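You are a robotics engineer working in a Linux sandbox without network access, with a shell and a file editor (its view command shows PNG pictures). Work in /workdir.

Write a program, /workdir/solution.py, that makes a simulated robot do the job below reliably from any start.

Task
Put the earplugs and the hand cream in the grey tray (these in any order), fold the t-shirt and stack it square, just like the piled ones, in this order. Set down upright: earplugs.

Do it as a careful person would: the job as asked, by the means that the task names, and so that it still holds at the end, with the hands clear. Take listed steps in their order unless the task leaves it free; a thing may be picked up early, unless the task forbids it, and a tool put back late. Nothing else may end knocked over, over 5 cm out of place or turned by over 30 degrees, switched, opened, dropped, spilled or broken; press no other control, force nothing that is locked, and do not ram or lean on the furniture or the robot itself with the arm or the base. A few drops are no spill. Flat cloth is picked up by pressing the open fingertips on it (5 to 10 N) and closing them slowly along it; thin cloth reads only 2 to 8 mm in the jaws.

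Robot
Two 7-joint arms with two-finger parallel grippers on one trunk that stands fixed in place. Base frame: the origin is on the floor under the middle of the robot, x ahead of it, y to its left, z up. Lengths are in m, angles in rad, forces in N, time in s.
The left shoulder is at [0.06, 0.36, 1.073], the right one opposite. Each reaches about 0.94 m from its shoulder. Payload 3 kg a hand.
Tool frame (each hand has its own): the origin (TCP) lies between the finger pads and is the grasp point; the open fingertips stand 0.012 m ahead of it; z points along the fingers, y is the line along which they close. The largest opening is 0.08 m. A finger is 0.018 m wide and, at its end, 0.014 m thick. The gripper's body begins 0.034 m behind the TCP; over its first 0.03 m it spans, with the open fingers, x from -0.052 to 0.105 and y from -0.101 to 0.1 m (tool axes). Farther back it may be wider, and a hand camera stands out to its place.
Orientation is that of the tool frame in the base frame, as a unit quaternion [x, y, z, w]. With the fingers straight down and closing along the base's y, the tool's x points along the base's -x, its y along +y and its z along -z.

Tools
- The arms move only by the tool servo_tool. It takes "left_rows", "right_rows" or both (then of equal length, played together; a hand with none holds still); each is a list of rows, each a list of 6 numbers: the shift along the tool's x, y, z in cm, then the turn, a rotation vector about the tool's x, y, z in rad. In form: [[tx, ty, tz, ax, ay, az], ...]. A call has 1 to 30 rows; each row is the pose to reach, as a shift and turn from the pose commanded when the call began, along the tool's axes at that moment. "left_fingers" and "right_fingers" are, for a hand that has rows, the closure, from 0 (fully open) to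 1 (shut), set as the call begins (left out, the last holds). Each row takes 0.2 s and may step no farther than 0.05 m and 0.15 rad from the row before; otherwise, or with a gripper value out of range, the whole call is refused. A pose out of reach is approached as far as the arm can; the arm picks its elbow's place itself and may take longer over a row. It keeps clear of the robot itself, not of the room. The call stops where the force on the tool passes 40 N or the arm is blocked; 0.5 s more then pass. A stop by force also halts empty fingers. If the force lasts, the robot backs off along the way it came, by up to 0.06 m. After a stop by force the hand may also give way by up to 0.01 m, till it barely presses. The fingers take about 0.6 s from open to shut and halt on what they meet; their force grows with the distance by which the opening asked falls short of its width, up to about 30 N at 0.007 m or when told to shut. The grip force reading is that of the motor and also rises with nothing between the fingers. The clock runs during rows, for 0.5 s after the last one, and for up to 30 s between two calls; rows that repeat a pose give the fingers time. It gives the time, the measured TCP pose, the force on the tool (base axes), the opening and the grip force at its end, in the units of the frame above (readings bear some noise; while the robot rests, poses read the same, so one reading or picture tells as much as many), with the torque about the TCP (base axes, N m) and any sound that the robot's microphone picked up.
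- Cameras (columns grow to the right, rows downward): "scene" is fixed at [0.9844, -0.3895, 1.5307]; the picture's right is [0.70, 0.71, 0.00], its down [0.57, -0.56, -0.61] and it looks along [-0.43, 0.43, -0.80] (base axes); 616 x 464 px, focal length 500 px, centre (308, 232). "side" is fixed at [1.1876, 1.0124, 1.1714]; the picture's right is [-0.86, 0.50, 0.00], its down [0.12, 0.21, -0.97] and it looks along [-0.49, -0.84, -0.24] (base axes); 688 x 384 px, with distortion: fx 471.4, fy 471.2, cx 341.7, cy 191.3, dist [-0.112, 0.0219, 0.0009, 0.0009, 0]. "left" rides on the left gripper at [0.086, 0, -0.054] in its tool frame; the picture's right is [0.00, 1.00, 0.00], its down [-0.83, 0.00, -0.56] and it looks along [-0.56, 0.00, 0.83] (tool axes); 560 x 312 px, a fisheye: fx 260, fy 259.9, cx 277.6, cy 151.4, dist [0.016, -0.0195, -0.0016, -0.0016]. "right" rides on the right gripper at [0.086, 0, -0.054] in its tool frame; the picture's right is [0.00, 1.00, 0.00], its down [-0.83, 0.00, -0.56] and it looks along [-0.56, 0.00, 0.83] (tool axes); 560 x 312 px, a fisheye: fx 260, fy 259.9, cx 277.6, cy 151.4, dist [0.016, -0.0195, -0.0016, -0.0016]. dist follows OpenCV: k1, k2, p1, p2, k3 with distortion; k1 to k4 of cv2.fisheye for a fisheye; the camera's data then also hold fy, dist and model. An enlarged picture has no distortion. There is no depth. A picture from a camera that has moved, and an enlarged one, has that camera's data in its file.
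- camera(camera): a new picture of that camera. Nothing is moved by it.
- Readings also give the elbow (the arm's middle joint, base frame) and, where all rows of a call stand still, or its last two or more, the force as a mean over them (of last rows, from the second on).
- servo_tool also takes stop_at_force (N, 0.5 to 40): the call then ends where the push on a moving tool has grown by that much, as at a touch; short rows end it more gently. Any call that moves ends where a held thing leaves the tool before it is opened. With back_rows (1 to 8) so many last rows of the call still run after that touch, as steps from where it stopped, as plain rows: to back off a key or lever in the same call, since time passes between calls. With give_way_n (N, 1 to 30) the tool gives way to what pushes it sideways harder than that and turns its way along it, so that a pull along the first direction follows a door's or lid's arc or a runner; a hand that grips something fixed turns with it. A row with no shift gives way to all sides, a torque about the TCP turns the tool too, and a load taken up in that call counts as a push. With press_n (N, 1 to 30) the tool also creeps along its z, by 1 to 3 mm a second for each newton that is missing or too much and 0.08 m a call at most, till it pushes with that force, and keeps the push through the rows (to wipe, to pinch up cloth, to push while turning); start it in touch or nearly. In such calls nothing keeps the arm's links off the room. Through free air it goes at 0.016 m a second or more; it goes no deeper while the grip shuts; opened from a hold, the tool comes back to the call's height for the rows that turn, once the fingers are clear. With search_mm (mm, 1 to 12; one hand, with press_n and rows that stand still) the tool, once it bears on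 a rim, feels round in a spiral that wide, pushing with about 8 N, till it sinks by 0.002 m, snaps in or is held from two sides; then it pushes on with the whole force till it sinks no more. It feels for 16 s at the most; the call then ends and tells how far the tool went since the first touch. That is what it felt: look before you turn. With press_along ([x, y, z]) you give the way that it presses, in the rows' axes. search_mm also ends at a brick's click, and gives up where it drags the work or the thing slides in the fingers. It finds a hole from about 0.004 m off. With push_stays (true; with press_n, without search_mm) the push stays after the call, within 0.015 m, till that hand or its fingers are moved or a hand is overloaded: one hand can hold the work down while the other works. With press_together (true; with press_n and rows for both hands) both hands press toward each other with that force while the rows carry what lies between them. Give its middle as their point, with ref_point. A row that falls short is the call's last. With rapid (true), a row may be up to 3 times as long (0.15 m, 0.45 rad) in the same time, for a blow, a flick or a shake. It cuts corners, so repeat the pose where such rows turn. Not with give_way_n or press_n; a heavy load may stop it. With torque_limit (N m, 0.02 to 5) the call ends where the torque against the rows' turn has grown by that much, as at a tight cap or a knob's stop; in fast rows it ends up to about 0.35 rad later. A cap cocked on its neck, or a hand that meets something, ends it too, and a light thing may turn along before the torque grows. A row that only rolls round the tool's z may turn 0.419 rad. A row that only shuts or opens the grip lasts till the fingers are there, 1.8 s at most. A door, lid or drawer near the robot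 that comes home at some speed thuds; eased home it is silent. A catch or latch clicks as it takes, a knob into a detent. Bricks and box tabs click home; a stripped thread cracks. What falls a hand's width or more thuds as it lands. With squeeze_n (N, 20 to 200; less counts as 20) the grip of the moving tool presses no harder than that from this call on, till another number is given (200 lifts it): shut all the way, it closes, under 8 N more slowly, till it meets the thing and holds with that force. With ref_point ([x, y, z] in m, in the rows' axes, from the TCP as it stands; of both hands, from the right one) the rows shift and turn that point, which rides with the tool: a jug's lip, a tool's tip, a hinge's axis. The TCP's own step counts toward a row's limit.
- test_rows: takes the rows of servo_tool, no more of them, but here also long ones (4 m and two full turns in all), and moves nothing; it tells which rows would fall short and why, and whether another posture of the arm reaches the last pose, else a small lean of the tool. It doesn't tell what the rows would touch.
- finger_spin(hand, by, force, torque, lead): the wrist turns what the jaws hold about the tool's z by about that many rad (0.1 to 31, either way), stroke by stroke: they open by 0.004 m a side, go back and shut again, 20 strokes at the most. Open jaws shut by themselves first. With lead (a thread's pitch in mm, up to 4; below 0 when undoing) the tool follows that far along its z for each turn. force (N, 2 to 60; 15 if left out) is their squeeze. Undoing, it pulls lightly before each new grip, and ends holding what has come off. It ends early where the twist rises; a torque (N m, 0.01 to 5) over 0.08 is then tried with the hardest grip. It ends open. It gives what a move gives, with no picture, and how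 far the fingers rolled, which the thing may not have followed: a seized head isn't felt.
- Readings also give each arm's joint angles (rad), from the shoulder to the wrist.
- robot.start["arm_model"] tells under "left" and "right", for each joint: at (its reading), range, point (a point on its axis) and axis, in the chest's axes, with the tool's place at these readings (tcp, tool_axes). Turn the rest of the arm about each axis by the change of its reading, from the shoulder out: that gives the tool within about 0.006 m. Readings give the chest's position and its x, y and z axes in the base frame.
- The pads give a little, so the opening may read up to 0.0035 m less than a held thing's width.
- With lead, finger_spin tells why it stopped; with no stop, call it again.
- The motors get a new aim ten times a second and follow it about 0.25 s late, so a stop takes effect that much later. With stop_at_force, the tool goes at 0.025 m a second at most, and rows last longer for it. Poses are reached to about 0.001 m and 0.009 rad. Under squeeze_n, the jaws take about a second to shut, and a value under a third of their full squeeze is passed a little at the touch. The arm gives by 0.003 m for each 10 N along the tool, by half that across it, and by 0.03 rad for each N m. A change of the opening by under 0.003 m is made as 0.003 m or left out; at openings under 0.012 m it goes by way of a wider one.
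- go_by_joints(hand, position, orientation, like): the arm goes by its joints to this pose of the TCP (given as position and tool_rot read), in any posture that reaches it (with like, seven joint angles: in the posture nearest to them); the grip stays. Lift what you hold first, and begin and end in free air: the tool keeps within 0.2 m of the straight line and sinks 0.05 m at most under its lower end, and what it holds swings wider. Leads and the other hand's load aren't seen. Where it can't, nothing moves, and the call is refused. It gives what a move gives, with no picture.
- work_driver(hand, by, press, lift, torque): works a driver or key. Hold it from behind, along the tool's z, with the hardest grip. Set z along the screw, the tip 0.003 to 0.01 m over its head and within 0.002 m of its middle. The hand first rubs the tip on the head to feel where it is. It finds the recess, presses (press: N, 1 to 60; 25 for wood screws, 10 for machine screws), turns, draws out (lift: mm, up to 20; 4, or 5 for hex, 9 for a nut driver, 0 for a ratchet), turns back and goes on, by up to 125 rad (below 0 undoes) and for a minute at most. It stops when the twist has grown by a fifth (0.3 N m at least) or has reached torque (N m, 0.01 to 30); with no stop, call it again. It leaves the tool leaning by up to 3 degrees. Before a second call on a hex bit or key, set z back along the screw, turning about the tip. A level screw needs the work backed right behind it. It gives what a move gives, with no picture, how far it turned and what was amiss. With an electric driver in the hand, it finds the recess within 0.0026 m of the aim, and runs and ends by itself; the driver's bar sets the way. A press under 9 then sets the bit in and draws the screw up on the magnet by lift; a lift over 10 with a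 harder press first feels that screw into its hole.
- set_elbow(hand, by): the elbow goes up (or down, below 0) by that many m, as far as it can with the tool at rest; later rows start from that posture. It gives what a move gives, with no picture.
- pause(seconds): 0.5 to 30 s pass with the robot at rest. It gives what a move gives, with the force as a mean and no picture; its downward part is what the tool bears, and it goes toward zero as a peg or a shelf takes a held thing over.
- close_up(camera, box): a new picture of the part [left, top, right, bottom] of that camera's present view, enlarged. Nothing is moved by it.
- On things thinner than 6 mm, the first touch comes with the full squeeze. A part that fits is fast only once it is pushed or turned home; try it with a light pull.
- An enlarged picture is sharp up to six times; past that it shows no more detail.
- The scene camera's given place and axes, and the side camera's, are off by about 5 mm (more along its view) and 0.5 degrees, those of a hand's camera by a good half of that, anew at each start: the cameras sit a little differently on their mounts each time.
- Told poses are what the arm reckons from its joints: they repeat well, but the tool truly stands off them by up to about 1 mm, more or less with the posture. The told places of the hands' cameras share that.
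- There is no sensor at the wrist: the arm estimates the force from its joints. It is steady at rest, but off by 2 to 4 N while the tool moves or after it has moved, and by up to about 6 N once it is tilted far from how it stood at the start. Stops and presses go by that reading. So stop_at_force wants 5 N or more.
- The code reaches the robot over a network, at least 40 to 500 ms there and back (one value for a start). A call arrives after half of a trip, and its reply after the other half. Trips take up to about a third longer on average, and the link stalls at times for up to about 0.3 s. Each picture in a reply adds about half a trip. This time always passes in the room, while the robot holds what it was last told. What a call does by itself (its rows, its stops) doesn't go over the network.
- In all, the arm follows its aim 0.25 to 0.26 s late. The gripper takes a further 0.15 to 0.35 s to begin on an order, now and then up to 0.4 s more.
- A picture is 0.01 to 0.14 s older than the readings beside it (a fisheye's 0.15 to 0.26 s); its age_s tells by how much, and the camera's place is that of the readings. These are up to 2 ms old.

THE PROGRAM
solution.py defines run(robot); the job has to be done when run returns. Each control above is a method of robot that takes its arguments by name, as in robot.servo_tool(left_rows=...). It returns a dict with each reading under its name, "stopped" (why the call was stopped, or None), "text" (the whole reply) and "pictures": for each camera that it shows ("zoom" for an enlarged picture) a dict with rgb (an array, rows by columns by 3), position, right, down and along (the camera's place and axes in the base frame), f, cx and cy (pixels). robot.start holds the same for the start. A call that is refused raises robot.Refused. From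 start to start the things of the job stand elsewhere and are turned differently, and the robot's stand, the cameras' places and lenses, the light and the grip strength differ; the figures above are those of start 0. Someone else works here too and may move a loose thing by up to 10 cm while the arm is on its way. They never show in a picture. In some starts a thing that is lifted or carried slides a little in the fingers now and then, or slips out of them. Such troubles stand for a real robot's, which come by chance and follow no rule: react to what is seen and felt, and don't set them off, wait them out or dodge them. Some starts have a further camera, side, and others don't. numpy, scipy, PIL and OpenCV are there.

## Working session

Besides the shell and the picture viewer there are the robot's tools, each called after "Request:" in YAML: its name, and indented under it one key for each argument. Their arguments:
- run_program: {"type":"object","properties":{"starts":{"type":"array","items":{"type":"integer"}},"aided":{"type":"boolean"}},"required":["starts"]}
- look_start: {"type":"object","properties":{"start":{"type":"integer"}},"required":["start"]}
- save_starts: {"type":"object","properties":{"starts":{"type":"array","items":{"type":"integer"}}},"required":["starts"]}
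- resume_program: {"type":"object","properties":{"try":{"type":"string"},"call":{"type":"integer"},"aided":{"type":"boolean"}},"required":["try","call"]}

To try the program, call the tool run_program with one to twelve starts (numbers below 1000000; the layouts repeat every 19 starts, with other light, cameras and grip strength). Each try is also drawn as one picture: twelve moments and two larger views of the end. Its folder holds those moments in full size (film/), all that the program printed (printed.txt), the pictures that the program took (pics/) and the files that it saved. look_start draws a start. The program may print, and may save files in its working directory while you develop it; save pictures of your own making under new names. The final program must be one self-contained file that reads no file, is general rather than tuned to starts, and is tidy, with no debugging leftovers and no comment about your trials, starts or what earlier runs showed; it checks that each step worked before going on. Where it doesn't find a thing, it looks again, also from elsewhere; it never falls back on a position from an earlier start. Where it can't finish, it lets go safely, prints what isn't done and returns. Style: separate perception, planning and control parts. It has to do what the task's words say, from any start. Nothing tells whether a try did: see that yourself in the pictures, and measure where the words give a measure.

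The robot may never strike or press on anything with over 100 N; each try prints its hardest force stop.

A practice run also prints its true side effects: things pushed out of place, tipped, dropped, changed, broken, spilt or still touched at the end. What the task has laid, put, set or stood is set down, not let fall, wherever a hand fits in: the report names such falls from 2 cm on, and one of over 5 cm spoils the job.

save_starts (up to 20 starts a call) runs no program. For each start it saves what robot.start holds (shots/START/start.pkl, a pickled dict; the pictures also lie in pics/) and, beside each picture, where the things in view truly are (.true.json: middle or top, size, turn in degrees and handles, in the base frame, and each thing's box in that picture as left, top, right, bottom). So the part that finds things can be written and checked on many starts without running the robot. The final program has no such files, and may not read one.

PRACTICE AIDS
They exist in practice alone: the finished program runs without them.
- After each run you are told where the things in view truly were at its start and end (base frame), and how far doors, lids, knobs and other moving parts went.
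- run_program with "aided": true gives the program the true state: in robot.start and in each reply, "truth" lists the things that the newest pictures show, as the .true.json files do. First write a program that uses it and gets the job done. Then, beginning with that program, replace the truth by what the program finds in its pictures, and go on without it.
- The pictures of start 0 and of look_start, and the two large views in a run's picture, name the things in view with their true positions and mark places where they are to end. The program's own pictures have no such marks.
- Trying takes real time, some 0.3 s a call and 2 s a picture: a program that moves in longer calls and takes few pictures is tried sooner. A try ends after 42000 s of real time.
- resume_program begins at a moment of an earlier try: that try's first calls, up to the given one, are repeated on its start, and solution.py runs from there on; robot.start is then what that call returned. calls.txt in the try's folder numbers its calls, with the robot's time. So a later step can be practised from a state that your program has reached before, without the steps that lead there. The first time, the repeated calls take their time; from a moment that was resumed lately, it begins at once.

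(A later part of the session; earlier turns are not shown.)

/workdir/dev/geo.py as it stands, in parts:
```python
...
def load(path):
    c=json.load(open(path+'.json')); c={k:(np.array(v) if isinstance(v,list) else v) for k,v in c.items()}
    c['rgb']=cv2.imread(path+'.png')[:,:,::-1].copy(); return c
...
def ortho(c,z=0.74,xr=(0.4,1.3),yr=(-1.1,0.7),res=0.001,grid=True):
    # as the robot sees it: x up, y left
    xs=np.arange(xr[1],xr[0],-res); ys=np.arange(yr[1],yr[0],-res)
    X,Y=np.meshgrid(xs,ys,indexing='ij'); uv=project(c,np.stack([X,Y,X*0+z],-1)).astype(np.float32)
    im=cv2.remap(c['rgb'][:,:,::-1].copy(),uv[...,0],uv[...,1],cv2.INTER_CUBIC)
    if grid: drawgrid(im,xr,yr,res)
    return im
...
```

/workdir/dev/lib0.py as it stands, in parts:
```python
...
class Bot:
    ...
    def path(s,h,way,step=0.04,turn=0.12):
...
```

```bash
cd /workdir; for f in e18 e19 e20 e21 e22; do echo "# $f"; cat dev/$f.py; done; cat dev/mm.py dev/om.py dev/geo.py
```

```text
# e18
TH=65; GOAL=np.array([0.68,-0.425])
def viewpile(b,pc,pa):
    fly(b,[(9,'s',{'right':((max(min(pc[0]-0.14,0.64),0.5),pc[1]+0.03*(pc[1]<-0.6),1.2),ori(0))})],{'right':0})
    return fitpile(b.cam('right'),pc,pa,0.33,0.27)[:2]
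def fetch(b,pile):
    pc,pa=viewpile(b,*pile[:2]); g=pc-unit(pa)*0.09; goal=np.array([0.80,-0.75])
    if np.linalg.norm(goal-pc)>0.07: pressdrag(b,'right',[(g,pa),(g+goal-pc,pa)],10); pc,pa=viewpile(b,goal,pa)
    u,v=unit(pa),unit(pa+90); piv=pc+u*0.16+v*0.13; g=pc-u*0.13-v*0.10
    pressdrag(b,'right',[(piv+rz(np.radians(k))[:2,:2]@(g-piv),pa+39+k) for k in np.linspace(0,-TH-pa,12)],8,f=0.75)
    pc,pa=viewpile(b,piv+rz(np.radians(-TH-pa))[:2,:2]@(pc-piv),-TH)
    m=(GOAL-pc)/np.linalg.norm(GOAL-pc); g=pc+0.03*m
    pressdrag(b,'right',[(g,0),(g+GOAL-pc,0)],10)
    return viewpile(b,GOAL,pa)
def run(robot):
    b=Bot(robot); V=[3,0,4,1,6,5].index(startno())
    pile,sy,tray=jars3(b); d=sy+0.291
    # cuffs
    b.play({'left':b.path('left',[((0.55,0.1+d,0.95),ori(-32,12))],0.048)},{'left':0.5})
    pinchn(b,{'right':((0.672,-0.328+d),ori(-12,0),0.04)},thick=0.008,above=0.06)
    b.go('right',((0.68,-0.38+d,0.85),ori(-12,30,toward=80)),step=0.048)
    pinchn(b,{'left':((0.622,-0.232+d),ori(-32,12),0.04)})
    c=0.02
    b.go2((((0.62,-0.10+d,1.0),ori(-35,30)),((0.66,-0.40+d,1.0),ori(10,30))),
          (((0.62,c+0.18,1.25),ori(-25,45)),((0.62,c-0.34,1.25),ori(0,45))),
          (((0.56,c+0.35,1.40),ori(-15,55)),((0.56,c-0.35,1.40),ori(-5,55))),step=0.048)
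    w=0.35
    fly(b,[(3,'l',bar(0.49,1.33,w,c,45)),(5,'l',bar(0.49,1.10,w,c,30)),(8,'l',bar(0.84,0.98,w,c,30)),(3,'l',bar(0.89,1.07,w,c,40)),(6,'l',bar(0.87,0.81,0.30,c,22))])
    letgo(b,SH,0.06)
    _,t=look(b,c)
    if V<3: pc,pa=fetch(b,pile); _,t=look(b,c)
    # hem
    K=sorted([np.array(k[:2]) for k in t['own_corners'][:2]],key=lambda k:-k[1]); u=(K[0]-K[1])/np.linalg.norm(K[0]-K[1]); n=np.array([u[1],-u[0]]); a=np.degrees(np.arctan2(n[1],n[0]))
    L=K[0]-u*0.02+n*0.032; R=K[1]+u*0.02+n*0.032
    pinchn(b,{'left':(L,ori(a-90,0),0.04),'right':(R,ori(a+90,0),0.04)})
    w=np.linalg.norm(L-R)/2+0.003; c=0.04
    B=lambda x,z,lo=0:bar2(x,z,w,c,lo)
    fly(b,[(7,'i',B(0.62,1.1,10)),(7,'o',B(0.58,1.46,40))])
    b.cam('scene')
    zt=(1.20,1.24,1.28)[V%3]
    fly(b,[(3,'s',B(0.48,1.42,35)),(6,'s',B(0.48,1.05,10)),(10,'s',B(0.86,zt,40))])
    b.cam('scene')
    fly(b,[(10,'s',B(0.86,0.80,15))])
    letgo(b,SH,0.05)
    _,t=look(b,c)
    # shoulders
    N=np.array(t['neck'][:2]); w=(0.20,0.17)[V%2]; back=0.03+0.02+(w-0.19)*0.3; N[0]=max(N[0],0.525)
    pinchn(b,{'left':(N+[back,w],ori(-90,0),0.04),'right':(N+[back,-w],ori(90,0),0.04)})
    w+=0.003; c=0.04
    fly(b,[(7,'i',B(0.62,1.1,10)),(7,'o',B(0.58,1.44,40))])
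    b.cam('scene')
    fly(b,[(3,'s',B(0.48,1.40,35)),(5,'s',B(0.48,1.08,10)),(9,'s',B(0.87,1.17,40)),(4,'s',B(0.885,1.03,35))])
    b.cam('scene'); b.cam('left')
    fly(b,[(7,'s',B(0.70,0.90,0))])
    b.cam('right'); t=truth(b,'left'); xh=np.mean([k[0] for k in t['own_corners'][:2]]); xs=max(xh+0.03+(w-0.135)*0.3-0.015,0.56)
    fly(b,[(5,'s',B(xs,0.79,0)),(2,'l',B(xs,0.768,0))])
    b.cam('scene')
    letgo(b,SH,0.045)
    pic,t=look(b,c)
    m=bluemask(pic,0.752); yL=c+0.135; xf=GX[(m>0)&(abs(GY-yL)<0.01)].max(); LOG('fold edge',xf,'hem',xh)
    pc,pa=fetch(b,pile) if V>=3 else viewpile(b,pc,pa); pl,pw=0.335,0.27
    # side
    N=np.array([xf-0.022,yL]); S=np.array([max(xh+0.022,0.555),yL])
    fly(b,[(8,'i',{'left':((0.68,0.25,1.0),ori(-100,5,-20)),'right':((0.55,-0.15,1.1),ori(0,5,30))}),(7,'o',{'left':((*N,0.86),ori(-179,18,-20)),'right':((0.56,0.0,0.95),ori(0,15,40))})],{'left':0.5,'right':0.5})
    pinchn(b,{'left':(N,ori(-180,need_tilt('left',[*N,0.757],10,0.70),-20),0.04),'right':(S,ori(0,18,50),0.04)},thick=0.01)
    w=np.linalg.norm(N-S)/2+0.002; u=unit(pa); n=unit(pa+90); az=pa+180
    mid=pc-u*(pl/2-0.022-w); P=lambda s,z,lo=0:pair(mid+n*(s-pw/2),az,w,0.779+z,lo)
    fly(b,[(9,'i',pair((0.70,0.06),30,w,1.05,20)),(9,'o',pair((0.62,-0.15),85,w,1.38,35)),(9,'s',P(0.02,0.56,30))])
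    b.cam('scene'); b.cam('left')
    zr=(0.25,0.27,0.23)[V//2]
    fly(b,[(12,'s',P(0.265,zr,20))]); b.cam('scene')
    fly(b,[(12,'s',P(0.005,0.04,0))]); b.cam('scene')
    letgo(b,SH,0.04,(-0.02,0.02,0.08))
    fly(b,[(9,'s',{'left':((0.5,0.2,1.1),ori(0,0)),'right':((0.52,pc[1],1.15),ori(0,0))})],{'left':0,'right':0})
    b.cam('scene'); b.cam('right'); LOG(b.r.camera(camera='right')['truth'])
# e19
def run(robot):
    b=Bot(robot); pc,pa=np.array([0.68,-0.43]),-75.2; pl,pw=0.335,0.27
    pressdrag(b,'right',[(pc+[0.0,0],0),(pc+[-0.055,0.01],0)],10)
    pc,pa=viewpile(b,pc+[-0.055,0.01],pa)
    yL=0.18; N=np.array([0.865-0.025,yL]); S=np.array([0.597,yL])
    fly(b,[(8,'i',{'left':((0.68,0.25,1.0),ori(-100,5,-20)),'right':((0.55,-0.15,1.1),ori(10,5,30))}),(7,'o',{'left':((*N,0.86),ori(-180,12,0)),'right':((0.57,0.05,0.9),ori(25,15))})],{'left':0.5,'right':0.5})
    pinchn(b,{'left':(N,ori(-180,12,0),0.05),'right':(S,ori(25,15),0.05)},thick=0.008,press=9)
    w=np.linalg.norm(N-S)/2+0.002; u=unit(pa); n=unit(pa+90); az=pa+180
    mid=pc-u*(pl/2-0.025-w); P=lambda s,z,lo=0:pair(mid+n*(s-pw/2),az,w,0.779+z,lo)
    fly(b,[(5,'s',pair((0.72,0.16),0,w,0.86,12))]); b.cam('scene'); b.cam('right')
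    fly(b,[(8,'i',pair((0.70,0.06),30,w,1.10,20)),(9,'o',pair((0.62,-0.12),85,w,1.38,35))]); b.cam('scene'); b.cam('left')
    fly(b,[(9,'s',P(0.02,0.56,30))]); b.cam('scene'); b.cam('left')
    fly(b,[(12,'s',P(0.27,0.26,20))]); b.cam('scene')
    fly(b,[(12,'s',P(0.005,0.04,0))]); b.cam('scene')
    letgo(b,SH,0.04,(-0.02,0.02,0.08))
    fly(b,[(9,'s',{'left':((0.5,0.2,1.1),ori(0,0)),'right':((0.50,pc[1],1.15),ori(0,0))})],{'left':0,'right':0})
    b.cam('scene'); b.cam('right')
# e20
def ends(b):
    for t in b.r.camera(camera='scene')['truth']:
        if 'shirt' in t['name']: LOG('   ',{k:v for k,v in t.items() if k not in('box',)})
def run(robot):
    b=Bot(robot); pc,pa=np.array([0.643,-0.422]),-75.1; pl,pw=0.335,0.27
    w=0.126; u=unit(pa); n=unit(pa+90); az=pa+180
    mid=pc-u*(pl/2-0.025-w); P=lambda s,z,lo=0,e=0,dw=0:pair(mid+n*(s-pw/2)-u*e,az,w+dw,0.779+z,lo)
    b.cam('side')
    fly(b,[(9,'s',P(0.02,0.56,30,0.02,0.006)),(5,'l',still())]); b.cam('scene'); b.cam('side'); b.cam('right')
    fly(b,[(6,'i',P(0.15,0.40,25,0.02,0.006)),(6,'o',P(0.275,0.26,20,0.02,0.006))]); b.cam('scene'); b.cam('side')
    fly(b,[(6,'i',P(0.15,0.17,10,0.01,0.006))]); b.cam('scene'); b.cam('side')
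    fly(b,[(6,'o',P(0.02,0.04,0,0,0.006))]); b.cam('scene')
    letgo(b,SH,0.04,(-0.02,0.02,0.08))
    fly(b,[(9,'s',{'left':((0.5,0.2,1.1),ori(0,0)),'right':((0.50,pc[1],1.15),ori(0,0))})],{'left':0,'right':0})
    b.cam('scene'); b.cam('right'); b.cam('side'); ends(b)
# e21
def views(b,pc):
    fly(b,[(6,'s',{'right':((0.52,pc[1],1.15),ori(0,0))})],{'right':0}); b.cam('right')
    p=b.cam('scene'); zoomat(b,'scene',p,[*pc,0.8],110); p=b.cam('side'); zoomat(b,'side',p,[*pc,0.8],150); ends(b)
def run(robot):
    b=Bot(robot); pc,pa=np.array([0.643,-0.422]),-75.1
    u=unit(pa); n=unit(pa+90); az=pa+180
    p=b.cam('scene'); zoomat(b,'scene',p,[*pc,0.8],110); p=b.cam('side'); zoomat(b,'side',p,[*pc,0.8],150)
    X=lambda e,s,z:(*(pc-u*e+n*s),z); R=ori(az)
    b.go('right',(X(0.085,0.07,0.90),R),(X(0.085,0.07,0.812),R),f=0.3,step=0.045,turn=0.145)
    b.cam('scene')
    b.go('right',(X(0.19,0.08,0.812),R),step=0.015); b.cam('scene')
    b.go('right',(X(0.20,0.08,0.90),R),step=0.03)
    b.go('right',((0.6,-0.4,1.05),ori(0)),step=0.048,turn=0.145)
    views(b,pc)
# e22
def views(b,pc):
    fly(b,[(6,'s',{'right':((0.55,pc[1],1.15),ori(0,0))})],{'right':0}); b.cam('right')
    p=b.cam('scene'); zoomat(b,'scene',p,[*pc,0.8],110)
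    for t in b.r.camera(camera='right')['truth']:
        if 'shirt' in t['name']: LOG('   ',{k:v for k,v in t.items() if k not in('box','size','foot_top_z','own_corners')})
def drag2(b,track,N,f,z=0.797):
    p,a=track[0]; b.go('right',((*p,z+0.06),ori(a)),step=0.048,turn=0.145,f=f); b.go('right',((*p,z+0.015),None),((*p,z+0.003),None),step=0.03)
    b.play({'right':[b.cmd['right']]*4},press_n=N,tag='press'); z=b.cmd['right'][0][2]
    b.go('right',*[((*p,z),ori(a)) for p,a in track[1:]],step=0.025,press_n=N,tag='drag')
    b.go('right',(b.cmd['right'][0]+[0,0,0.08],None),step=0.045)
def run(robot):
    b=Bot(robot); pc,pa=np.array([0.643,-0.422]),-75.1
    goal=np.array([0.732,-0.533])
    drag2(b,[(pc,0),(goal,0)],6,0); pc=goal; views(b,pc)
    u,v=unit(pa),unit(pa+90); piv=pc+u*0.16+v*0.13; g=pc-u*0.12-v*0.09
    drag2(b,[(piv+rz(np.radians(k))[:2,:2]@(g-piv),pa+39+k) for k in np.linspace(0,62,12)],6,0.75)
    views(b,np.array([0.78,-0.7]))
#!/usr/bin/env python3
# mm.py run starts(comma) glob [a:b] : one row per start
import sys,glob,cv2,numpy as np,os
W=int(os.environ.get('W',300)); rows=[]; C=int(os.environ.get('C',99))
for s in sys.argv[2].split(','):
    fs=[f for f in sorted(glob.glob(f'/workdir/runs/{sys.argv[1]}_start{s}/{sys.argv[3] if "/" in sys.argv[3] else "pics/*"+sys.argv[3]+"*"}.png')) if '/000_' not in f]
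    if len(sys.argv)>4: fs=eval(f'fs[{sys.argv[4]}]') if ':' in sys.argv[4] else [fs[int(k)] for k in sys.argv[4].split(',') if int(k)<len(fs)]
    ims=[]
    for f in fs:
        i=cv2.imread(f); i=cv2.resize(i,(W,int(i.shape[0]*W/i.shape[1])),interpolation=cv2.INTER_AREA if i.shape[1]>W else cv2.INTER_CUBIC)
        for col,t in(((0,0,0),3),((0,255,255),1)): cv2.putText(i,s+':'+os.path.basename(f)[:-4],(4,14),0,0.5,col,t)
        ims.append(i)
    rows+=[ims[k:k+C] for k in range(0,len(ims),C)]
n=max(map(len,rows)); out=[]
for r in rows:
    h=max(i.shape[0] for i in r); row=np.zeros((h,W*n,3),np.uint8)
    for j,i in enumerate(r): row[:i.shape[0],j*W:(j+1)*W]=i
    out.append(row)
cv2.imwrite('/workdir/v/m.png',np.vstack(out)); print(np.vstack(out).shape)
#!/usr/bin/env python3
# om.py RUN start:pic[,z] ... : grid of top-down views
import sys,os,glob; sys.path.insert(0,'/workdir/dev')
from geo import *
xr=eval(os.environ.get('X','0.48,1.08')); yr=eval(os.environ.get('Y','-0.45,0.5')); res=float(os.environ.get('R',0.002)); C=int(os.environ.get('C',4))
ims=[]
for a in sys.argv[2:]:
    s,p=a.split(':'); f=sorted(glob.glob(f'/workdir/runs/{sys.argv[1]}_start{s}/pics/{p.split(",")[0]}*.png'))[0]
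    i=ortho(load(f[:-4]),z=float((p+',0.745').split(',')[1]),xr=xr,yr=yr,res=res)
    for col,t in(((0,0,0),3),((0,255,255),1)): cv2.putText(i,a,(40,30),0,0.5,col,t)
    ims.append(i)
while len(ims)%C: ims.append(ims[0]*0)
cv2.imwrite('/workdir/v/o.png',np.vstack([np.hstack(ims[k:k+C]) for k in range(0,len(ims),C)]))
import numpy as np, cv2, json, pickle
def load(path):
    c=json.load(open(path+'.json')); c={k:(np.array(v) if isinstance(v,list) else v) for k,v in c.items()}
    c['rgb']=cv2.imread(path+'.png')[:,:,::-1].copy(); return c
def project(c,P):
    P=np.asarray(P,float); d=P-c['position']
    x=d@c['right']; y=d@c['down']; z=d@c['along']
    fy=c.get('fy',c['f']); m=c.get('model')
    if m=='fisheye':
        r=np.hypot(x,y)+1e-12; t=np.arctan2(r,z); k=c['dist']
        td=t*(1+k[0]*t**2+k[1]*t**4+k[2]*t**6+k[3]*t**8)
        u,v=x/r*td,y/r*td; u=np.where(t<1.25,u,1e3)
    else:
        u,v=x/z,y/z
        if m=='radial':
            k1,k2,p1,p2,k3=c['dist']; r2=u*u+v*v; s=1+k1*r2+k2*r2**2+k3*r2**3
            u,v=u*s+2*p1*u*v+p2*(r2+2*u*u), v*s+p1*(r2+2*v*v)+2*p2*u*v
            u=np.where(r2<1.5,u,1e3)
        u=np.where(z>0,u,1e3)
    return np.stack([c['cx']+c['f']*u,c['cy']+fy*v],-1)
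def rays(c,uv):
    uv=np.asarray(uv,float); u=(uv[...,0]-c['cx'])/c['f']; v=(uv[...,1]-c['cy'])/c.get('fy',c['f']); m=c.get('model')
    if m=='fisheye':
        td=np.hypot(u,v)+1e-12; t=td.copy(); k=c['dist']
        for _ in range(20): t=td/(1+k[0]*t**2+k[1]*t**4+k[2]*t**6+k[3]*t**8)
        x,y,z=u/td*np.sin(t),v/td*np.sin(t),np.cos(t)
    else:
        x,y=u.copy(),v.copy()
        if m=='radial':
            k1,k2,p1,p2,k3=c['dist']
            for _ in range(20):
                r2=x*x+y*y; s=1+k1*r2+k2*r2**2+k3*r2**3
                x,y=(u-2*p1*x*y-p2*(r2+2*x*x))/s,(v-p1*(r2+2*y*y)-2*p2*x*y)/s
        z=np.ones_like(x)
    d=x[...,None]*c['right']+y[...,None]*c['down']+z[...,None]*c['along']
    return d/np.linalg.norm(d,axis=-1,keepdims=True)
def onplane(c,uv,z):
    d=rays(c,uv); return c['position']+d*((z-c['position'][2])/d[...,2])[...,None]
def ortho(c,z=0.74,xr=(0.4,1.3),yr=(-1.1,0.7),res=0.001,grid=True):
    # as the robot sees it: x up, y left
    xs=np.arange(xr[1],xr[0],-res); ys=np.arange(yr[1],yr[0],-res)
    X,Y=np.meshgrid(xs,ys,indexing='ij'); uv=project(c,np.stack([X,Y,X*0+z],-1)).astype(np.float32)
    im=cv2.remap(c['rgb'][:,:,::-1].copy(),uv[...,0],uv[...,1],cv2.INTER_CUBIC)
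    if grid: drawgrid(im,xr,yr,res)
    return im
def drawgrid(im,xr,yr,res):
    for x in np.arange(np.ceil(xr[0]*10)/10,xr[1],0.1):
        r=int(round((xr[1]-x)/res)); im[r:r+1,::4]=(0,0,255); cv2.putText(im,f'{x:.1f}',(2,r-2),0,0.45,(0,0,255),1)
    for y in np.arange(np.ceil(yr[0]*10)/10,yr[1],0.1):
        r=int(round((yr[1]-y)/res)); im[::4,r:r+1]=(0,0,255); cv2.putText(im,f'{y:.1f}',(r+2,12),0,0.45,(0,0,255),1)
import glob
def pic(run,n): return load(glob.glob(f'/workdir/runs/{run}_*/pics/{n}*.png')[0][:-4])
def tri(obs):
    A=np.zeros((3,3)); b=np.zeros(3)
    for c,uv in obs:
        d=rays(c,uv); M=np.eye(3)-np.outer(d,d); A+=M; b+=M@c['position']
    return np.linalg.solve(A,b)
```

```bash
cd /workdir; cat dev/mock.py dev/caps.py dev/dry.py dev/dry2.py dev/search.py
```

```text
"""Kinematic dry run: follows rows with a numeric IK, flags reach, row limits and low gripper bodies."""
import numpy as np, pickle, sys, runpy
from caps import spheres,gap
from scipy.spatial.transform import Rotation as Rot
class Refused(Exception): pass
class Kin:
    def __init__(s,m):
        s.at=np.array(m['at']); s.pt=np.array(m['point'])+[0,0,1.073]; s.ax=np.array(m['axis']); s.ax/=np.linalg.norm(s.ax,axis=1)[:,None]
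        s.tcp=np.array(m['tcp'])+[0,0,1.073]; s.R=np.array(m['tool_axes']).T; s.rng=np.array(m['range'])
    def fk(s,q):
        R=np.eye(3); t=np.zeros(3); P=[]; A=[]
        for i in range(7):
            P.append(R@s.pt[i]+t); A.append(R@s.ax[i])
            Q=Rot.from_rotvec(s.ax[i]*(q[i]-s.at[i])).as_matrix()
            t=R@(s.pt[i]-Q@s.pt[i])+t; R=R@Q
        p=R@s.tcp+t; P=np.array(P); A=np.array(A)
        return p,R@s.R,np.vstack([np.cross(A,p-P).T,A.T]),P
    def ik(s,q,p,R):
        q=q.copy()
        for it in range(60):
            a,B,J,_=s.fk(q); e=np.r_[p-a,0.3*Rot.from_matrix(R@B.T).as_rotvec()]; J=J*np.r_[1,1,1,.3,.3,.3][:,None]
            if np.abs(e).max()<2e-4 and it>5: break
            if it<5:
                nv=np.linalg.svd(J)[2][-1]; mid=s.rng.mean(1); g=(q-mid)/(s.rng[:,1]-s.rng[:,0])**2*np.r_[3,1,8,1,1,1,1]; q=q-nv*np.clip(nv@g,-0.02,0.02)
            for _ in range(3):
                dq=J.T@np.linalg.solve(J@J.T+1e-4*np.eye(6),e)
                bad=((q+dq<s.rng[:,0])|(q+dq>s.rng[:,1]))&(np.abs(J).sum(0)>0)
                if not bad.any(): break
                J=J*~bad
            q=np.clip(q+dq*min(1,0.3/max(np.abs(dq).max(),1e-9)),s.rng[:,0],s.rng[:,1])
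        a,B,_,_=s.fk(q)
        return q,np.linalg.norm(p-a),Rot.from_matrix(R@B.T).magnitude()
BODY=np.array([[x,y,z] for x,ys in((-0.03,(-.1,.1)),(0.03,(-.1,.1)),(-0.052,(-.02,.02)),(0.105,(-.02,.02))) for y in ys for z in(-0.034,-0.064)])
class Mock:
    Refused=Refused
    def __init__(s,start=3,poses=None,truth=None,verbose=True):
        s.start=pickle.load(open(f'/workdir/shots/{start}/start.pkl','rb')); s.truth=truth; s.t=0; s.n=0; s.verbose=verbose
        s.k={h:Kin(s.start['arm_model'][h]) for h in('left','right')}; s.q={h:s.k[h].at.copy() for h in s.k}
        s.pose={h:s.k[h].fk(s.q[h])[:2] for h in s.k}; s.open={h:0.08 for h in s.k}
        for h,(p,R) in (poses or {}).items():
            p0,R0=s.pose[h]; rv=Rot.from_matrix(R0.T@R).as_rotvec()
            for k in np.linspace(0,1,20): s.q[h]=s.k[h].ik(s.q[h],p0+(np.array(p)-p0)*k,R0@Rot.from_rotvec(rv*k).as_matrix())[0]
            s.pose[h]=(np.array(p,float),R)
        s.start=dict(s.start,**{k:v for k,v in s.reply().items() if k!='pictures'}); s.pics=s.start['pictures']
    def reply(s):
        r={'stopped':None,'text':'time_s','time_s':round(s.t,1),'pictures':{},'truth':s.truth}
        for h,(p,R) in s.pose.items():
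            r.update({h+'_position':list(np.round(p,4)),h+'_tool_rot':list(Rot.from_matrix(R).as_quat()),h+'_ft_force':[0,0,0],h+'_opening':s.open[h],h+'_grip_force':30,h+'_joint angles':list(np.round(s.q[h],3))})
        return r
    def servo_tool(s,**a):
        s.n+=1; k=3 if a.get('rapid') else 1; n=max(len(a.get(h+'_rows',[])) for h in s.k); base=dict(s.pose); warn={}; best=9
        assert 1<=n<=30
        for i in range(n):
            for h in s.k:
                if h+'_rows' not in a: continue
                r=np.array(a[h+'_rows'][i]); p0,R0=base[h]; p=p0+R0@r[:3]/100; R=R0@Rot.from_rotvec(r[3:]).as_matrix()
                d=np.linalg.norm(p-s.pose[h][0]); an=Rot.from_matrix(s.pose[h][1].T@R).magnitude()
                if d>0.05*k or an>0.15*k: raise Refused(f'call {s.n} {h} row {i+1} step {d:.3f} {an:.3f}')
                q,e,ea=s.k[h].ik(s.q[h],p,R)
                if e>0.002 or ea>0.01: warn[h+' short']=f'row {i+1} {np.round(p,3)} by {e:.3f} {ea:.3f} q={np.round(q,2)}'
                elif np.abs(q-s.q[h]).max()>0.42: warn[h+' fast']=f'row {i+1} dq={np.round(q-s.q[h],2)}'
                elif np.minimum(q-s.k[h].rng[:,0],s.k[h].rng[:,1]-q).min()<0.05: warn[h+' limit']=f'row {i+1} q={np.round(q,2)}'
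                B=p+BODY@R.T; B=B[B[:,0]>0.54]
                if len(B) and B[:,2].min()<0.755: warn[h+' low']=f'row {i+1} {np.round(B[B[:,2].argmin()],3)}'
                s.q[h]=q; s.pose[h]=(p,R)
            g=gap(*[spheres(s.k[h],s.q[h]) for h in s.k])
            if g[0]<min(0.04,best): best=g[0]; warn['close']=f'row {i+1} {g[0]:.3f} {g[1:]}'
        for h in s.k:
            if h+'_fingers' in a: s.open[h]=max(0.08*(1-a[h+'_fingers']),0.0035)
        s.t+=0.2*n+0.7
        for w,v in warn.items(): print(f'MOCK call {s.n}: {w}: {v}')
        return s.reply()
    def camera(s,camera): return dict(s.reply(),pictures={camera:s.pics[camera]})
    def close_up(s,camera,box): return dict(s.reply(),pictures={'zoom':s.pics[camera]})
    def pause(s,seconds): s.t+=seconds; return s.reply()
import numpy as np
from scipy.spatial.transform import Rotation as Rot
def seg(a,b,r,n=None):
    n=n or max(2,int(np.linalg.norm(b-a)/0.02)+1); return np.c_[np.linspace(a,b,n),np.full(n,r)]
def spheres(k,q):
    """named sphere sets of one arm"""
    R=np.eye(3); t=np.zeros(3); T=[]
    for i in range(7):
        Q=Rot.from_rotvec(k.ax[i]*(q[i]-k.at[i])).as_matrix(); t=R@(k.pt[i]-Q@k.pt[i])+t; R=R@Q; T.append((R,t))
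    W=k.pt[4]; E=k.pt[3]; u=k.ax[4]*np.sign(k.ax[4]@(W-E)); y=k.ax[5]*np.sign(k.ax[5][1]); z=k.R[:,2]; F=k.pt[6]; tool=lambda v:k.tcp+k.R@np.array(v,float)
    parts={'upper':(2,seg(k.pt[1],k.pt[2],0.06)),'elbow':(3,seg(E-0.05*k.ax[3],E+0.05*k.ax[3],0.06)),
      'fore':(4,np.vstack([seg(W-0.33*u,W-0.21*u,0.058),seg(W-0.2*u+0.03*y,W-0.12*u+0.075*y,0.04),seg(W-0.12*u+0.08*y,W+0.08*y,0.04)])),
      'wrist':(5,np.vstack([seg(W,W+0.07*y,0.052),seg(W,F-0.107*z,0.048),seg(F-0.145*z,F-0.03*z,0.045)])),
      'hand':(6,np.vstack([seg(tool([0,-.072,-.066]),tool([0,.072,-.066]),0.033),seg(tool([0,0,-.11]),tool([-0.04,0.04,-.125]),0.03),seg(tool([0,0,-.03]),tool([0,0,0]),0.018)])),
      'cam':(6,seg(tool([0.03,0,-.075]),tool([0.09,0,-.058]),0.018))}
    return {n:np.c_[S[:,:3]@T[j][0].T+T[j][1],S[:,3]] for n,(j,S) in parts.items()}
def gap(A,B):
    best=(9,'','')
    for a,S in A.items():
        for b,U in B.items():
            d=(np.linalg.norm(S[:,None,:3]-U[None,:,:3],axis=2)-S[:,3,None]-U[None,:,3]).min()
            if d<best[0]: best=(round(d,3),a,b)
    return best
import sys,json,glob,os; sys.path.insert(0,'/workdir/dev')
import mock,numpy as np,geo
os.chdir('/tmp'); open('log.txt','w')
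for st in map(int,sys.argv[1:]):
    tr=[]; os.environ['ST']=str(st)
    for f in glob.glob(f'/workdir/shots/{st}/pics/*.true.json'): tr+=json.load(open(f))['things']
    for t in tr:
        if 'neck' in t: c=-0.05; t['own_corners']=[[0.58,c+0.23,0.74],[0.58,c-0.23,0.74]]+t['own_corners'][2:]; t['neck']=[0.58,c,0.74]
    m=mock.Mock(st,truth=tr); m.start['truth']=tr
    m.pics=dict(m.pics,right=geo.load(sorted(glob.glob(f'/workdir/runs/01[67]_start{st}/pics/*_right.png'))[1][:-4]))
    src=open('/workdir/solution.py').read()
    for a,b in eval(os.environ.get('SUB','[]')): assert a in src,a; src=src.replace(a,b)
    G={}; exec(src,G)
    try: G['run'](m)
    except Exception as e:
        import traceback; print(traceback.format_exc()[-400:])
    print(st,'t',round(m.t,1))
import sys,json,glob,os; sys.path.insert(0,'/workdir/dev')
import mock,runpy,numpy as np,geo
os.chdir('/tmp'); open('log.txt','w')
S=runpy.run_path(os.environ.get('SOL','/workdir/solution.py')); ori=S['ori']
m=mock.Mock(3,poses=eval(sys.argv[1])); m.set_elbow=lambda **k:dict(m.reply(),right_elbow=0); rp=m.reply; m.reply=lambda:dict(rp(),right_elbow=0)
S['run'](m); print('t',round(m.t,1))
import sys; sys.path.insert(0,'/workdir/dev')
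from mock import *; from caps import *
exec(open('/workdir/dev/lib0.py').read())
m=Mock(3)
def solve(h,p,yaw,tilt,tw):
    k=m.k[h]; q=k.at.copy(); p0=k.tcp
    for s in np.linspace(0.1,1,8): q,e,ea=k.ik(q,p0+(np.array(p)-p0)*s,ori(yaw*s,tilt*s,tw))
    S=spheres(k,q); B=np.array(p)+BODY@ori(yaw,tilt,tw).T
    return (S if e<0.001 and ea<0.01 and B[:,2].min()>0.757 else None)
pl,pr=eval(sys.argv[1]); L={};R={}
for y in eval(sys.argv[2]):
    for t in(20,35,50,60):
        for tw in(-80,-65,-50,-35):
            S=solve('left',pl,y,t,tw)
            if S: L[y,t,tw]=S
for y in eval(sys.argv[3]):
    for t in(10,22,35):
        for tw in(-20,20,60):
            S=solve('right',pr,y,t,tw)
            if S: R[y,t,tw]=S
out=sorted(((gap(a,b),i,j) for i,a in L.items() for j,b in R.items()),reverse=True)
for o in out[:12]: print(o)
```

View /workdir/runs/027_start6/film.png

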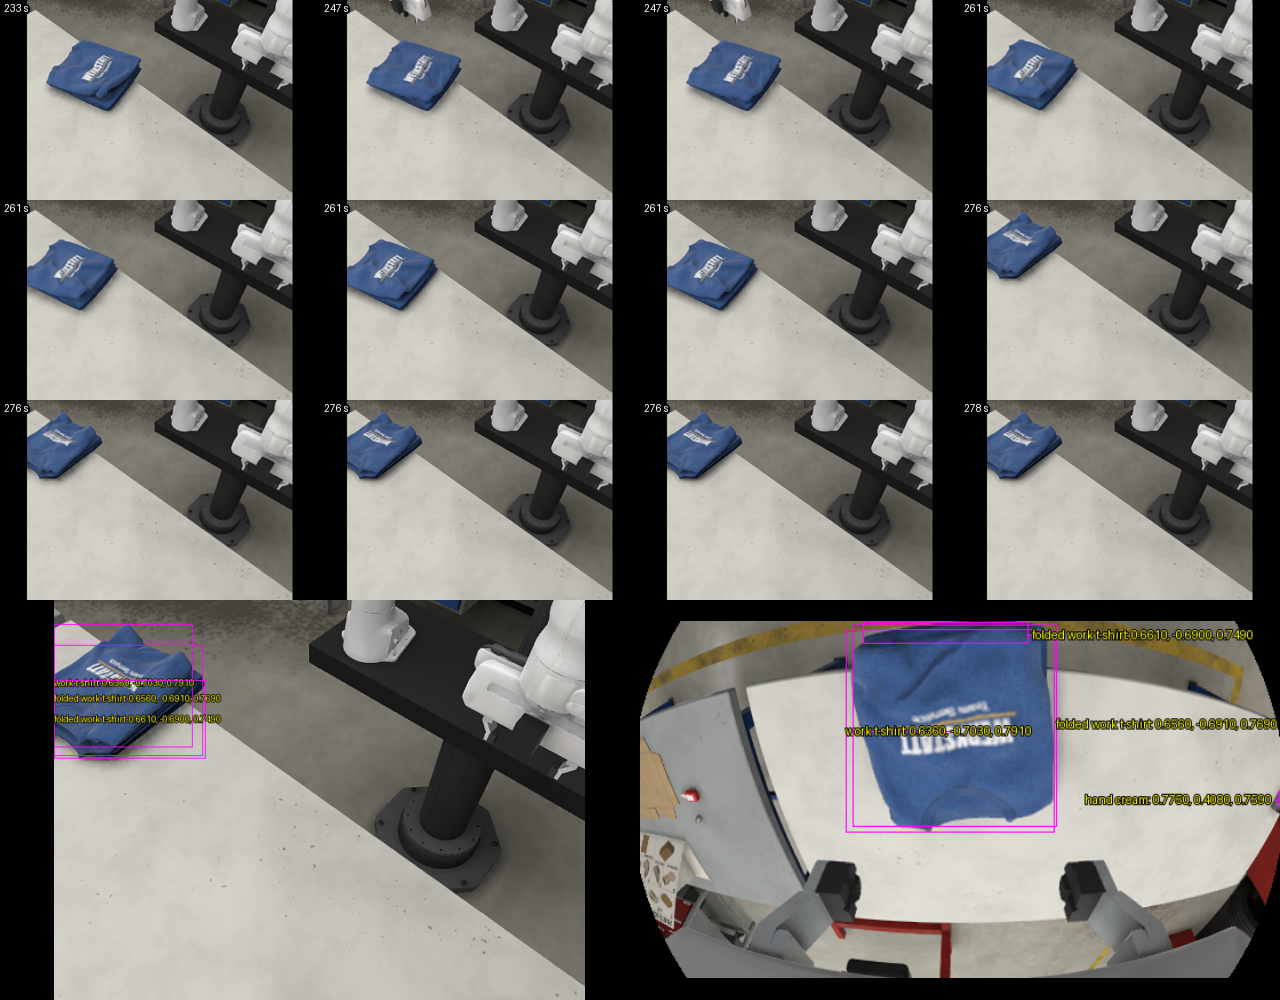

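```bash
cd /workdir; X=0.42,0.98 Y=-0.95,-0.25 R=0.001 C=2 python3 dev/om.py 027 6:177,0.79 6:189,0.79; python3 dev/mm.py 027 6 zoom; cat runs/027_start6/printed.txt | tail -20
```

```text
(225, 600, 3)
```

View /workdir/v/o.png

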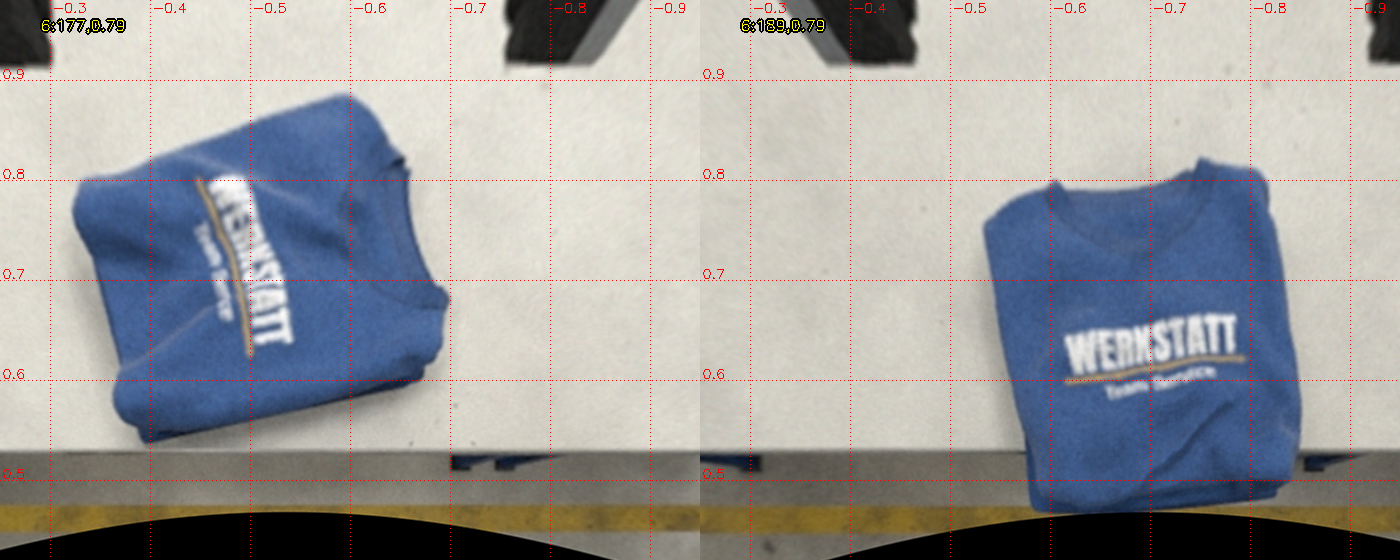

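```bash
cd /workdir; ls runs/023_start6/pics/*.png | xargs -n1 basename | tr '\n' ' '; echo; grep -v "^\[.*\] \(move\|grip\|press\|drag\|tray\|approach\|close\|open\|up\)" runs/023_start6/log.txt | cut -c1-170 | head -60; cat start0/pics/000_right.json; python3 - <<'E'
import pickle
s=pickle.load(open('/workdir/shots/3/start.pkl','rb')); print(s.keys()); print({k:(type(v).__name__) for k,v in s['pictures']['left'].items()})
E
```

```text
000_left.png 000_right.png 000_scene.png 000_side.png 002_right.png 003_left.png 006_left.png 017_left.png 029_left.png 036_left.png 056_right.png 057_left.png 064_scene.png 067_scene.png 073_right.png 074_left.png 080_scene.png 082_scene.png 083_left.png 085_right.png 086_left.png 088_scene.png 092_right.png 093_left.png 096_right.png 104_right.png 112_right.png 120_scene.png 121_left.png 123_scene.png 125_scene.png 129_scene.png 130_right.png 131_right.png 
      T hem 0.758,-0.438,0.742 0.780,-0.432,0.741 cuff 0.596,-0.231,0.741 0.687,-0.324,0.746 neck 0.854,-0.038,0.746 top 0.814 open 0.32
[2] cam right t=None w=60972
      T hem 0.758,-0.438,0.742 0.780,-0.432,0.741 cuff 0.596,-0.231,0.741 0.687,-0.324,0.746 neck 0.854,-0.038,0.746 top 0.814 open 0.32
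pile (array([ 0.78699994, -0.70899999]), 0.0, np.float64(0.346), np.float64(0.27))
      T hem 0.758,-0.438,0.742 0.780,-0.432,0.741 cuff 0.596,-0.231,0.741 0.687,-0.324,0.746 neck 0.854,-0.038,0.746 top 0.814 open 0.32
      T hem 0.758,-0.438,0.742 0.780,-0.432,0.741 cuff 0.596,-0.231,0.741 0.687,-0.324,0.746 neck 0.854,-0.038,0.746 top 0.814 open 0.32
      T hem 0.758,-0.438,0.742 0.780,-0.432,0.741 cuff 0.596,-0.231,0.741 0.687,-0.324,0.746 neck 0.854,-0.038,0.746 top 0.814 open 0.32
      T hem 0.758,-0.438,0.742 0.780,-0.432,0.741 cuff 0.596,-0.231,0.741 0.687,-0.324,0.746 neck 0.854,-0.038,0.746 top 0.814 open 0.32
      T hem 0.758,-0.438,0.742 0.780,-0.432,0.741 cuff 0.596,-0.231,0.741 0.687,-0.324,0.746 neck 0.854,-0.038,0.746 top 0.814 open 0.32
      T hem 0.758,-0.438,0.742 0.780,-0.432,0.741 cuff 0.596,-0.231,0.741 0.687,-0.324,0.746 neck 0.854,-0.038,0.746 top 0.814 open 0.32
      T hem 0.758,-0.438,0.742 0.780,-0.432,0.741 cuff 0.596,-0.231,0.741 0.687,-0.324,0.746 neck 0.854,-0.038,0.746 top 0.814 open 0.32
      T hem 0.758,-0.438,0.742 0.780,-0.432,0.741 cuff 0.596,-0.231,0.741 0.687,-0.324,0.746 neck 0.854,-0.038,0.746 top 0.814 open 0.32
      T hem 0.758,-0.438,0.742 0.780,-0.432,0.741 cuff 0.596,-0.231,0.741 0.687,-0.324,0.746 neck 0.854,-0.038,0.746 top 0.814 open 0.32
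      T hem 0.758,-0.438,0.742 0.780,-0.432,0.741 cuff 0.596,-0.231,0.741 0.687,-0.324,0.746 neck 0.854,-0.038,0.746 top 0.814 open 0.32
      T hem 0.758,-0.438,0.742 0.780,-0.432,0.741 cuff 0.596,-0.231,0.741 0.687,-0.324,0.746 neck 0.854,-0.038,0.746 top 0.814 open 0.32
      T hem 0.758,-0.438,0.742 0.780,-0.432,0.741 cuff 0.596,-0.231,0.741 0.687,-0.324,0.746 neck 0.854,-0.038,0.746 top 0.814 open 0.32
      T hem 0.758,-0.438,0.742 0.780,-0.432,0.741 cuff 0.596,-0.231,0.741 0.687,-0.324,0.746 neck 0.854,-0.038,0.746 top 0.814 open 0.32
      T hem 0.758,-0.438,0.742 0.780,-0.432,0.741 cuff 0.596,-0.231,0.741 0.687,-0.324,0.746 neck 0.854,-0.038,0.746 top 0.814 open 0.32
      T hem 0.758,-0.438,0.742 0.780,-0.432,0.741 cuff 0.596,-0.231,0.741 0.687,-0.324,0.746 neck 0.854,-0.038,0.746 top 0.814 open 0.32
      T hem 0.758,-0.438,0.742 0.780,-0.432,0.741 cuff 0.596,-0.231,0.741 0.687,-0.324,0.746 neck 0.854,-0.038,0.746 top 0.814 open 0.32
      T hem 0.758,-0.438,0.742 0.780,-0.432,0.741 cuff 0.596,-0.231,0.741 0.687,-0.324,0.746 neck 0.854,-0.038,0.746 top 0.814 open 0.32
tray [0.709 0.187] -14.0
      T hem 0.758,-0.438,0.742 0.780,-0.432,0.741 cuff 0.596,-0.231,0.741 0.687,-0.324,0.746 neck 0.854,-0.038,0.746 top 0.814 open 0.32
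      T hem 0.758,-0.438,0.742 0.780,-0.432,0.741 cuff 0.596,-0.231,0.741 0.687,-0.324,0.746 neck 0.854,-0.038,0.746 top 0.814 open 0.32
      T hem 0.758,-0.438,0.742 0.780,-0.432,0.741 cuff 0.596,-0.231,0.741 0.687,-0.324,0.746 neck 0.854,-0.038,0.746 top 0.814 open 0.32
      T hem 0.758,-0.438,0.742 0.780,-0.432,0.741 cuff 0.596,-0.231,0.741 0.687,-0.324,0.746 neck 0.854,-0.038,0.746 top 0.814 open 0.32
tray [0.753 0.423] -14.0
      T hem 0.758,-0.438,0.742 0.780,-0.432,0.741 cuff 0.596,-0.231,0.741 0.687,-0.324,0.746 neck 0.854,-0.038,0.746 top 0.814 open 0.32
      T hem 0.758,-0.438,0.742 0.780,-0.432,0.741 cuff 0.597,-0.233,0.741 0.688,-0.324,0.745 neck 0.854,-0.038,0.746 top 0.814 open 0.32
      T hem 0.758,-0.438,0.742 0.780,-0.432,0.741 cuff 0.597,-0.234,0.741 0.689,-0.324,0.743 neck 0.854,-0.038,0.746 top 0.814 open 0.32
      T hem 0.758,-0.438,0.742 0.780,-0.432,0.742 cuff 0.595,-0.250,0.741 0.686,-0.329,0.742 neck 0.839,-0.042,0.746 top 0.815 open 0.32
      T hem 0.755,-0.441,0.741 0.780,-0.432,0.741 cuff 0.594,-0.251,0.741 0.692,-0.372,0.829 neck 0.798,-0.064,0.746 top 0.849 open 0.31
      T hem 0.755,-0.441,0.741 0.780,-0.432,0.741 cuff 0.593,-0.252,0.741 0.692,-0.372,0.829 neck 0.798,-0.065,0.746 top 0.849 open 0.31
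      T hem 0.755,-0.441,0.741 0.780,-0.432,0.741 cuff 0.595,-0.253,0.740 0.692,-0.372,0.829 neck 0.798,-0.065,0.746 top 0.849 open 0.31
      T hem 0.755,-0.441,0.741 0.780,-0.432,0.741 cuff 0.606,-0.237,0.740 0.692,-0.372,0.829 neck 0.785,-0.064,0.746 top 0.849 open 0.31
      T hem 0.558,-0.237,0.926 0.546,0.205,0.906 cuff 0.559,0.354,1.371 0.585,-0.319,1.391 neck 0.626,0.047,1.381 top 1.422 open 0.13
      T hem 0.707,-0.238,0.754 0.689,0.226,0.758 cuff 0.859,0.313,0.781 0.883,-0.275,0.783 neck 0.942,0.052,0.751 top 0.81 open 0.39
      T hem 0.708,-0.238,0.754 0.689,0.226,0.758 cuff 0.883,0.320,0.741 0.863,-0.284,0.742 neck 0.942,0.053,0.750 top 0.794 open 0.39
      T hem 0.708,-0.238,0.754 0.689,0.226,0.758 cuff 0.883,0.320,0.741 0.863,-0.284,0.742 neck 0.942,0.053,0.750 top 0.794 open 0.4
      T hem 0.708,-0.238,0.754 0.689,0.226,0.758 cuff 0.883,0.320,0.741 0.863,-0.284,0.742 neck 0.942,0.053,0.750 top 0.794 open 0.4
[37] cam right t=None w=61330
      T hem 0.708,-0.238,0.754 0.689,0.226,0.758 cuff 0.883,0.320,0.741 0.863,-0.284,0.742 neck 0.942,0.053,0.750 top 0.794 open 0.4
[38] cam left t=None w=61331
      T hem 0.709,-0.239,0.742 0.690,0.223,0.753 cuff 0.883,0.320,0.741 0.863,-0.284,0.742 neck 0.942,0.053,0.750 top 0.794 open 0.39
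      T hem 0.709,-0.239,0.742 0.690,0.222,0.753 cuff 0.883,0.320,0.741 0.863,-0.284,0.742 neck 0.942,0.053,0.750 top 0.794 open 0.39
      T hem 0.730,-0.239,0.741 0.704,0.218,0.753 cuff 0.880,0.316,0.741 0.856,-0.282,0.744 neck 0.937,0.052,0.751 top 0.794 open 0.39
      T hem 0.587,-0.195,1.434 0.572,0.264,1.444 cuff 0.648,0.319,0.927 0.578,-0.198,0.911 neck 0.590,0.076,0.816 top 1.46 open 0.1
[43] cam scene t=None w=61515
      T hem 0.587,-0.195,1.434 0.572,0.265,1.443 cuff 0.682,0.289,0.928 0.597,-0.175,0.908 neck 0.617,0.076,0.815 top 1.459 open 0.11
      T hem 0.866,-0.195,1.212 0.851,0.265,1.222 cuff 0.796,0.356,0.752 0.802,-0.194,0.759 neck 0.701,0.063,0.742 top 1.238 open 0.28
[45] cam scene t=None w=61588
      T hem 0.866,-0.195,1.212 0.851,0.265,1.222 cuff 0.796,0.356,0.752 0.802,-0.194,0.759 neck 0.701,0.063,0.742 top 1.238 open 0.28
      T hem 0.852,-0.197,0.773 0.844,0.267,0.789 cuff 0.798,0.354,0.754 0.809,-0.195,0.761 neck 0.701,0.063,0.742 top 0.802 open 0.34
      T hem 0.855,-0.195,0.780 0.826,0.268,0.785 cuff 0.798,0.354,0.754 0.809,-0.195,0.761 neck 0.701,0.063,0.742 top 0.8 open 0.33
      T hem 0.853,-0.193,0.779 0.834,0.270,0.790 cuff 0.798,0.354,0.754 0.809,-0.195,0.761 neck 0.701,0.063,0.742 top 0.802 open 0.34
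      T hem 0.853,-0.193,0.779 0.833,0.270,0.790 cuff 0.798,0.354,0.754 0.809,-0.195,0.761 neck 0.701,0.063,0.742 top 0.802 open 0.34
[50] cam right t=None w=61697
      T hem 0.853,-0.193,0.779 0.833,0.270,0.790 cuff 0.798,0.354,0.754 0.809,-0.195,0.761 neck 0.701,0.063,0.742 top 0.802 open 0.34
[51] cam left t=None w=61698
      T hem 0.853,-0.193,0.779 0.834,0.270,0.788 cuff 0.798,0.354,0.754 0.809,-0.195,0.761 neck 0.701,0.063,0.742 top 0.802 open 0.34
{"position": [0.394, -0.249, 1.1133], "right": [-0.0004, 1.0, 0.001], "down": [0.827, -0.0002, 0.5622], "along": [0.5622, 0.001, -0.827], "f": 260.0, "cx": 277.6, "cy": 151.4, "fy": 259.9, "dist": [0.016, -0.0195, -0.0016, -0.0016], "model": "fisheye", "age_s": 0.192}dict_keys(['stopped', 'text', 'time_s', 'left_position', 'left_tool_rot', 'left_ft_force', 'left_wrist_torque', 'left_opening', 'left_grip_force', 'left_joint angles', 'left_elbow', 'right_position', 'right_tool_rot', 'right_ft_force', 'right_wrist_torque', 'right_opening', 'right_grip_force', 'right_joint angles', 'right_elbow', 'chest position', 'chest axes', 'pictures', 'arm_model'])
{'position': 'ndarray', 'right': 'ndarray', 'down': 'ndarray', 'along': 'ndarray', 'f': 'float', 'cx': 'float', 'cy': 'float', 'fy': 'float', 'dist': 'ndarray', 'model': 'str', 'age_s': 'float', 'rgb': 'ndarray'}
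```

```bash
cd /workdir; ls shots; ls shots/3/pics; python3 - <<'E'
import sys; sys.path.insert(0,'dev')
from geo import *
ims=[]
for s in (3,4):
    for c in ('right','left','scene'):
        ims.append(ortho(load(f'shots/{s}/pics/000_{c}'),z=0.75,xr=(0.45,1.15),yr=(-1.0,0.6),res=0.0025))
cv2.imwrite('v/o.png',np.hstack([np.vstack(ims[:3]),np.vstack(ims[3:])]))
E
```

```text
0
1
10
11
12
13
14
15
16
17
18
2
3
4
5
6
7
8
9
000_left.json
000_left.png
000_left.true.json
000_right.json
000_right.png
000_right.true.json
000_scene.json
000_scene.png
000_scene.true.json
000_side.json
000_side.png
000_side.true.json
```

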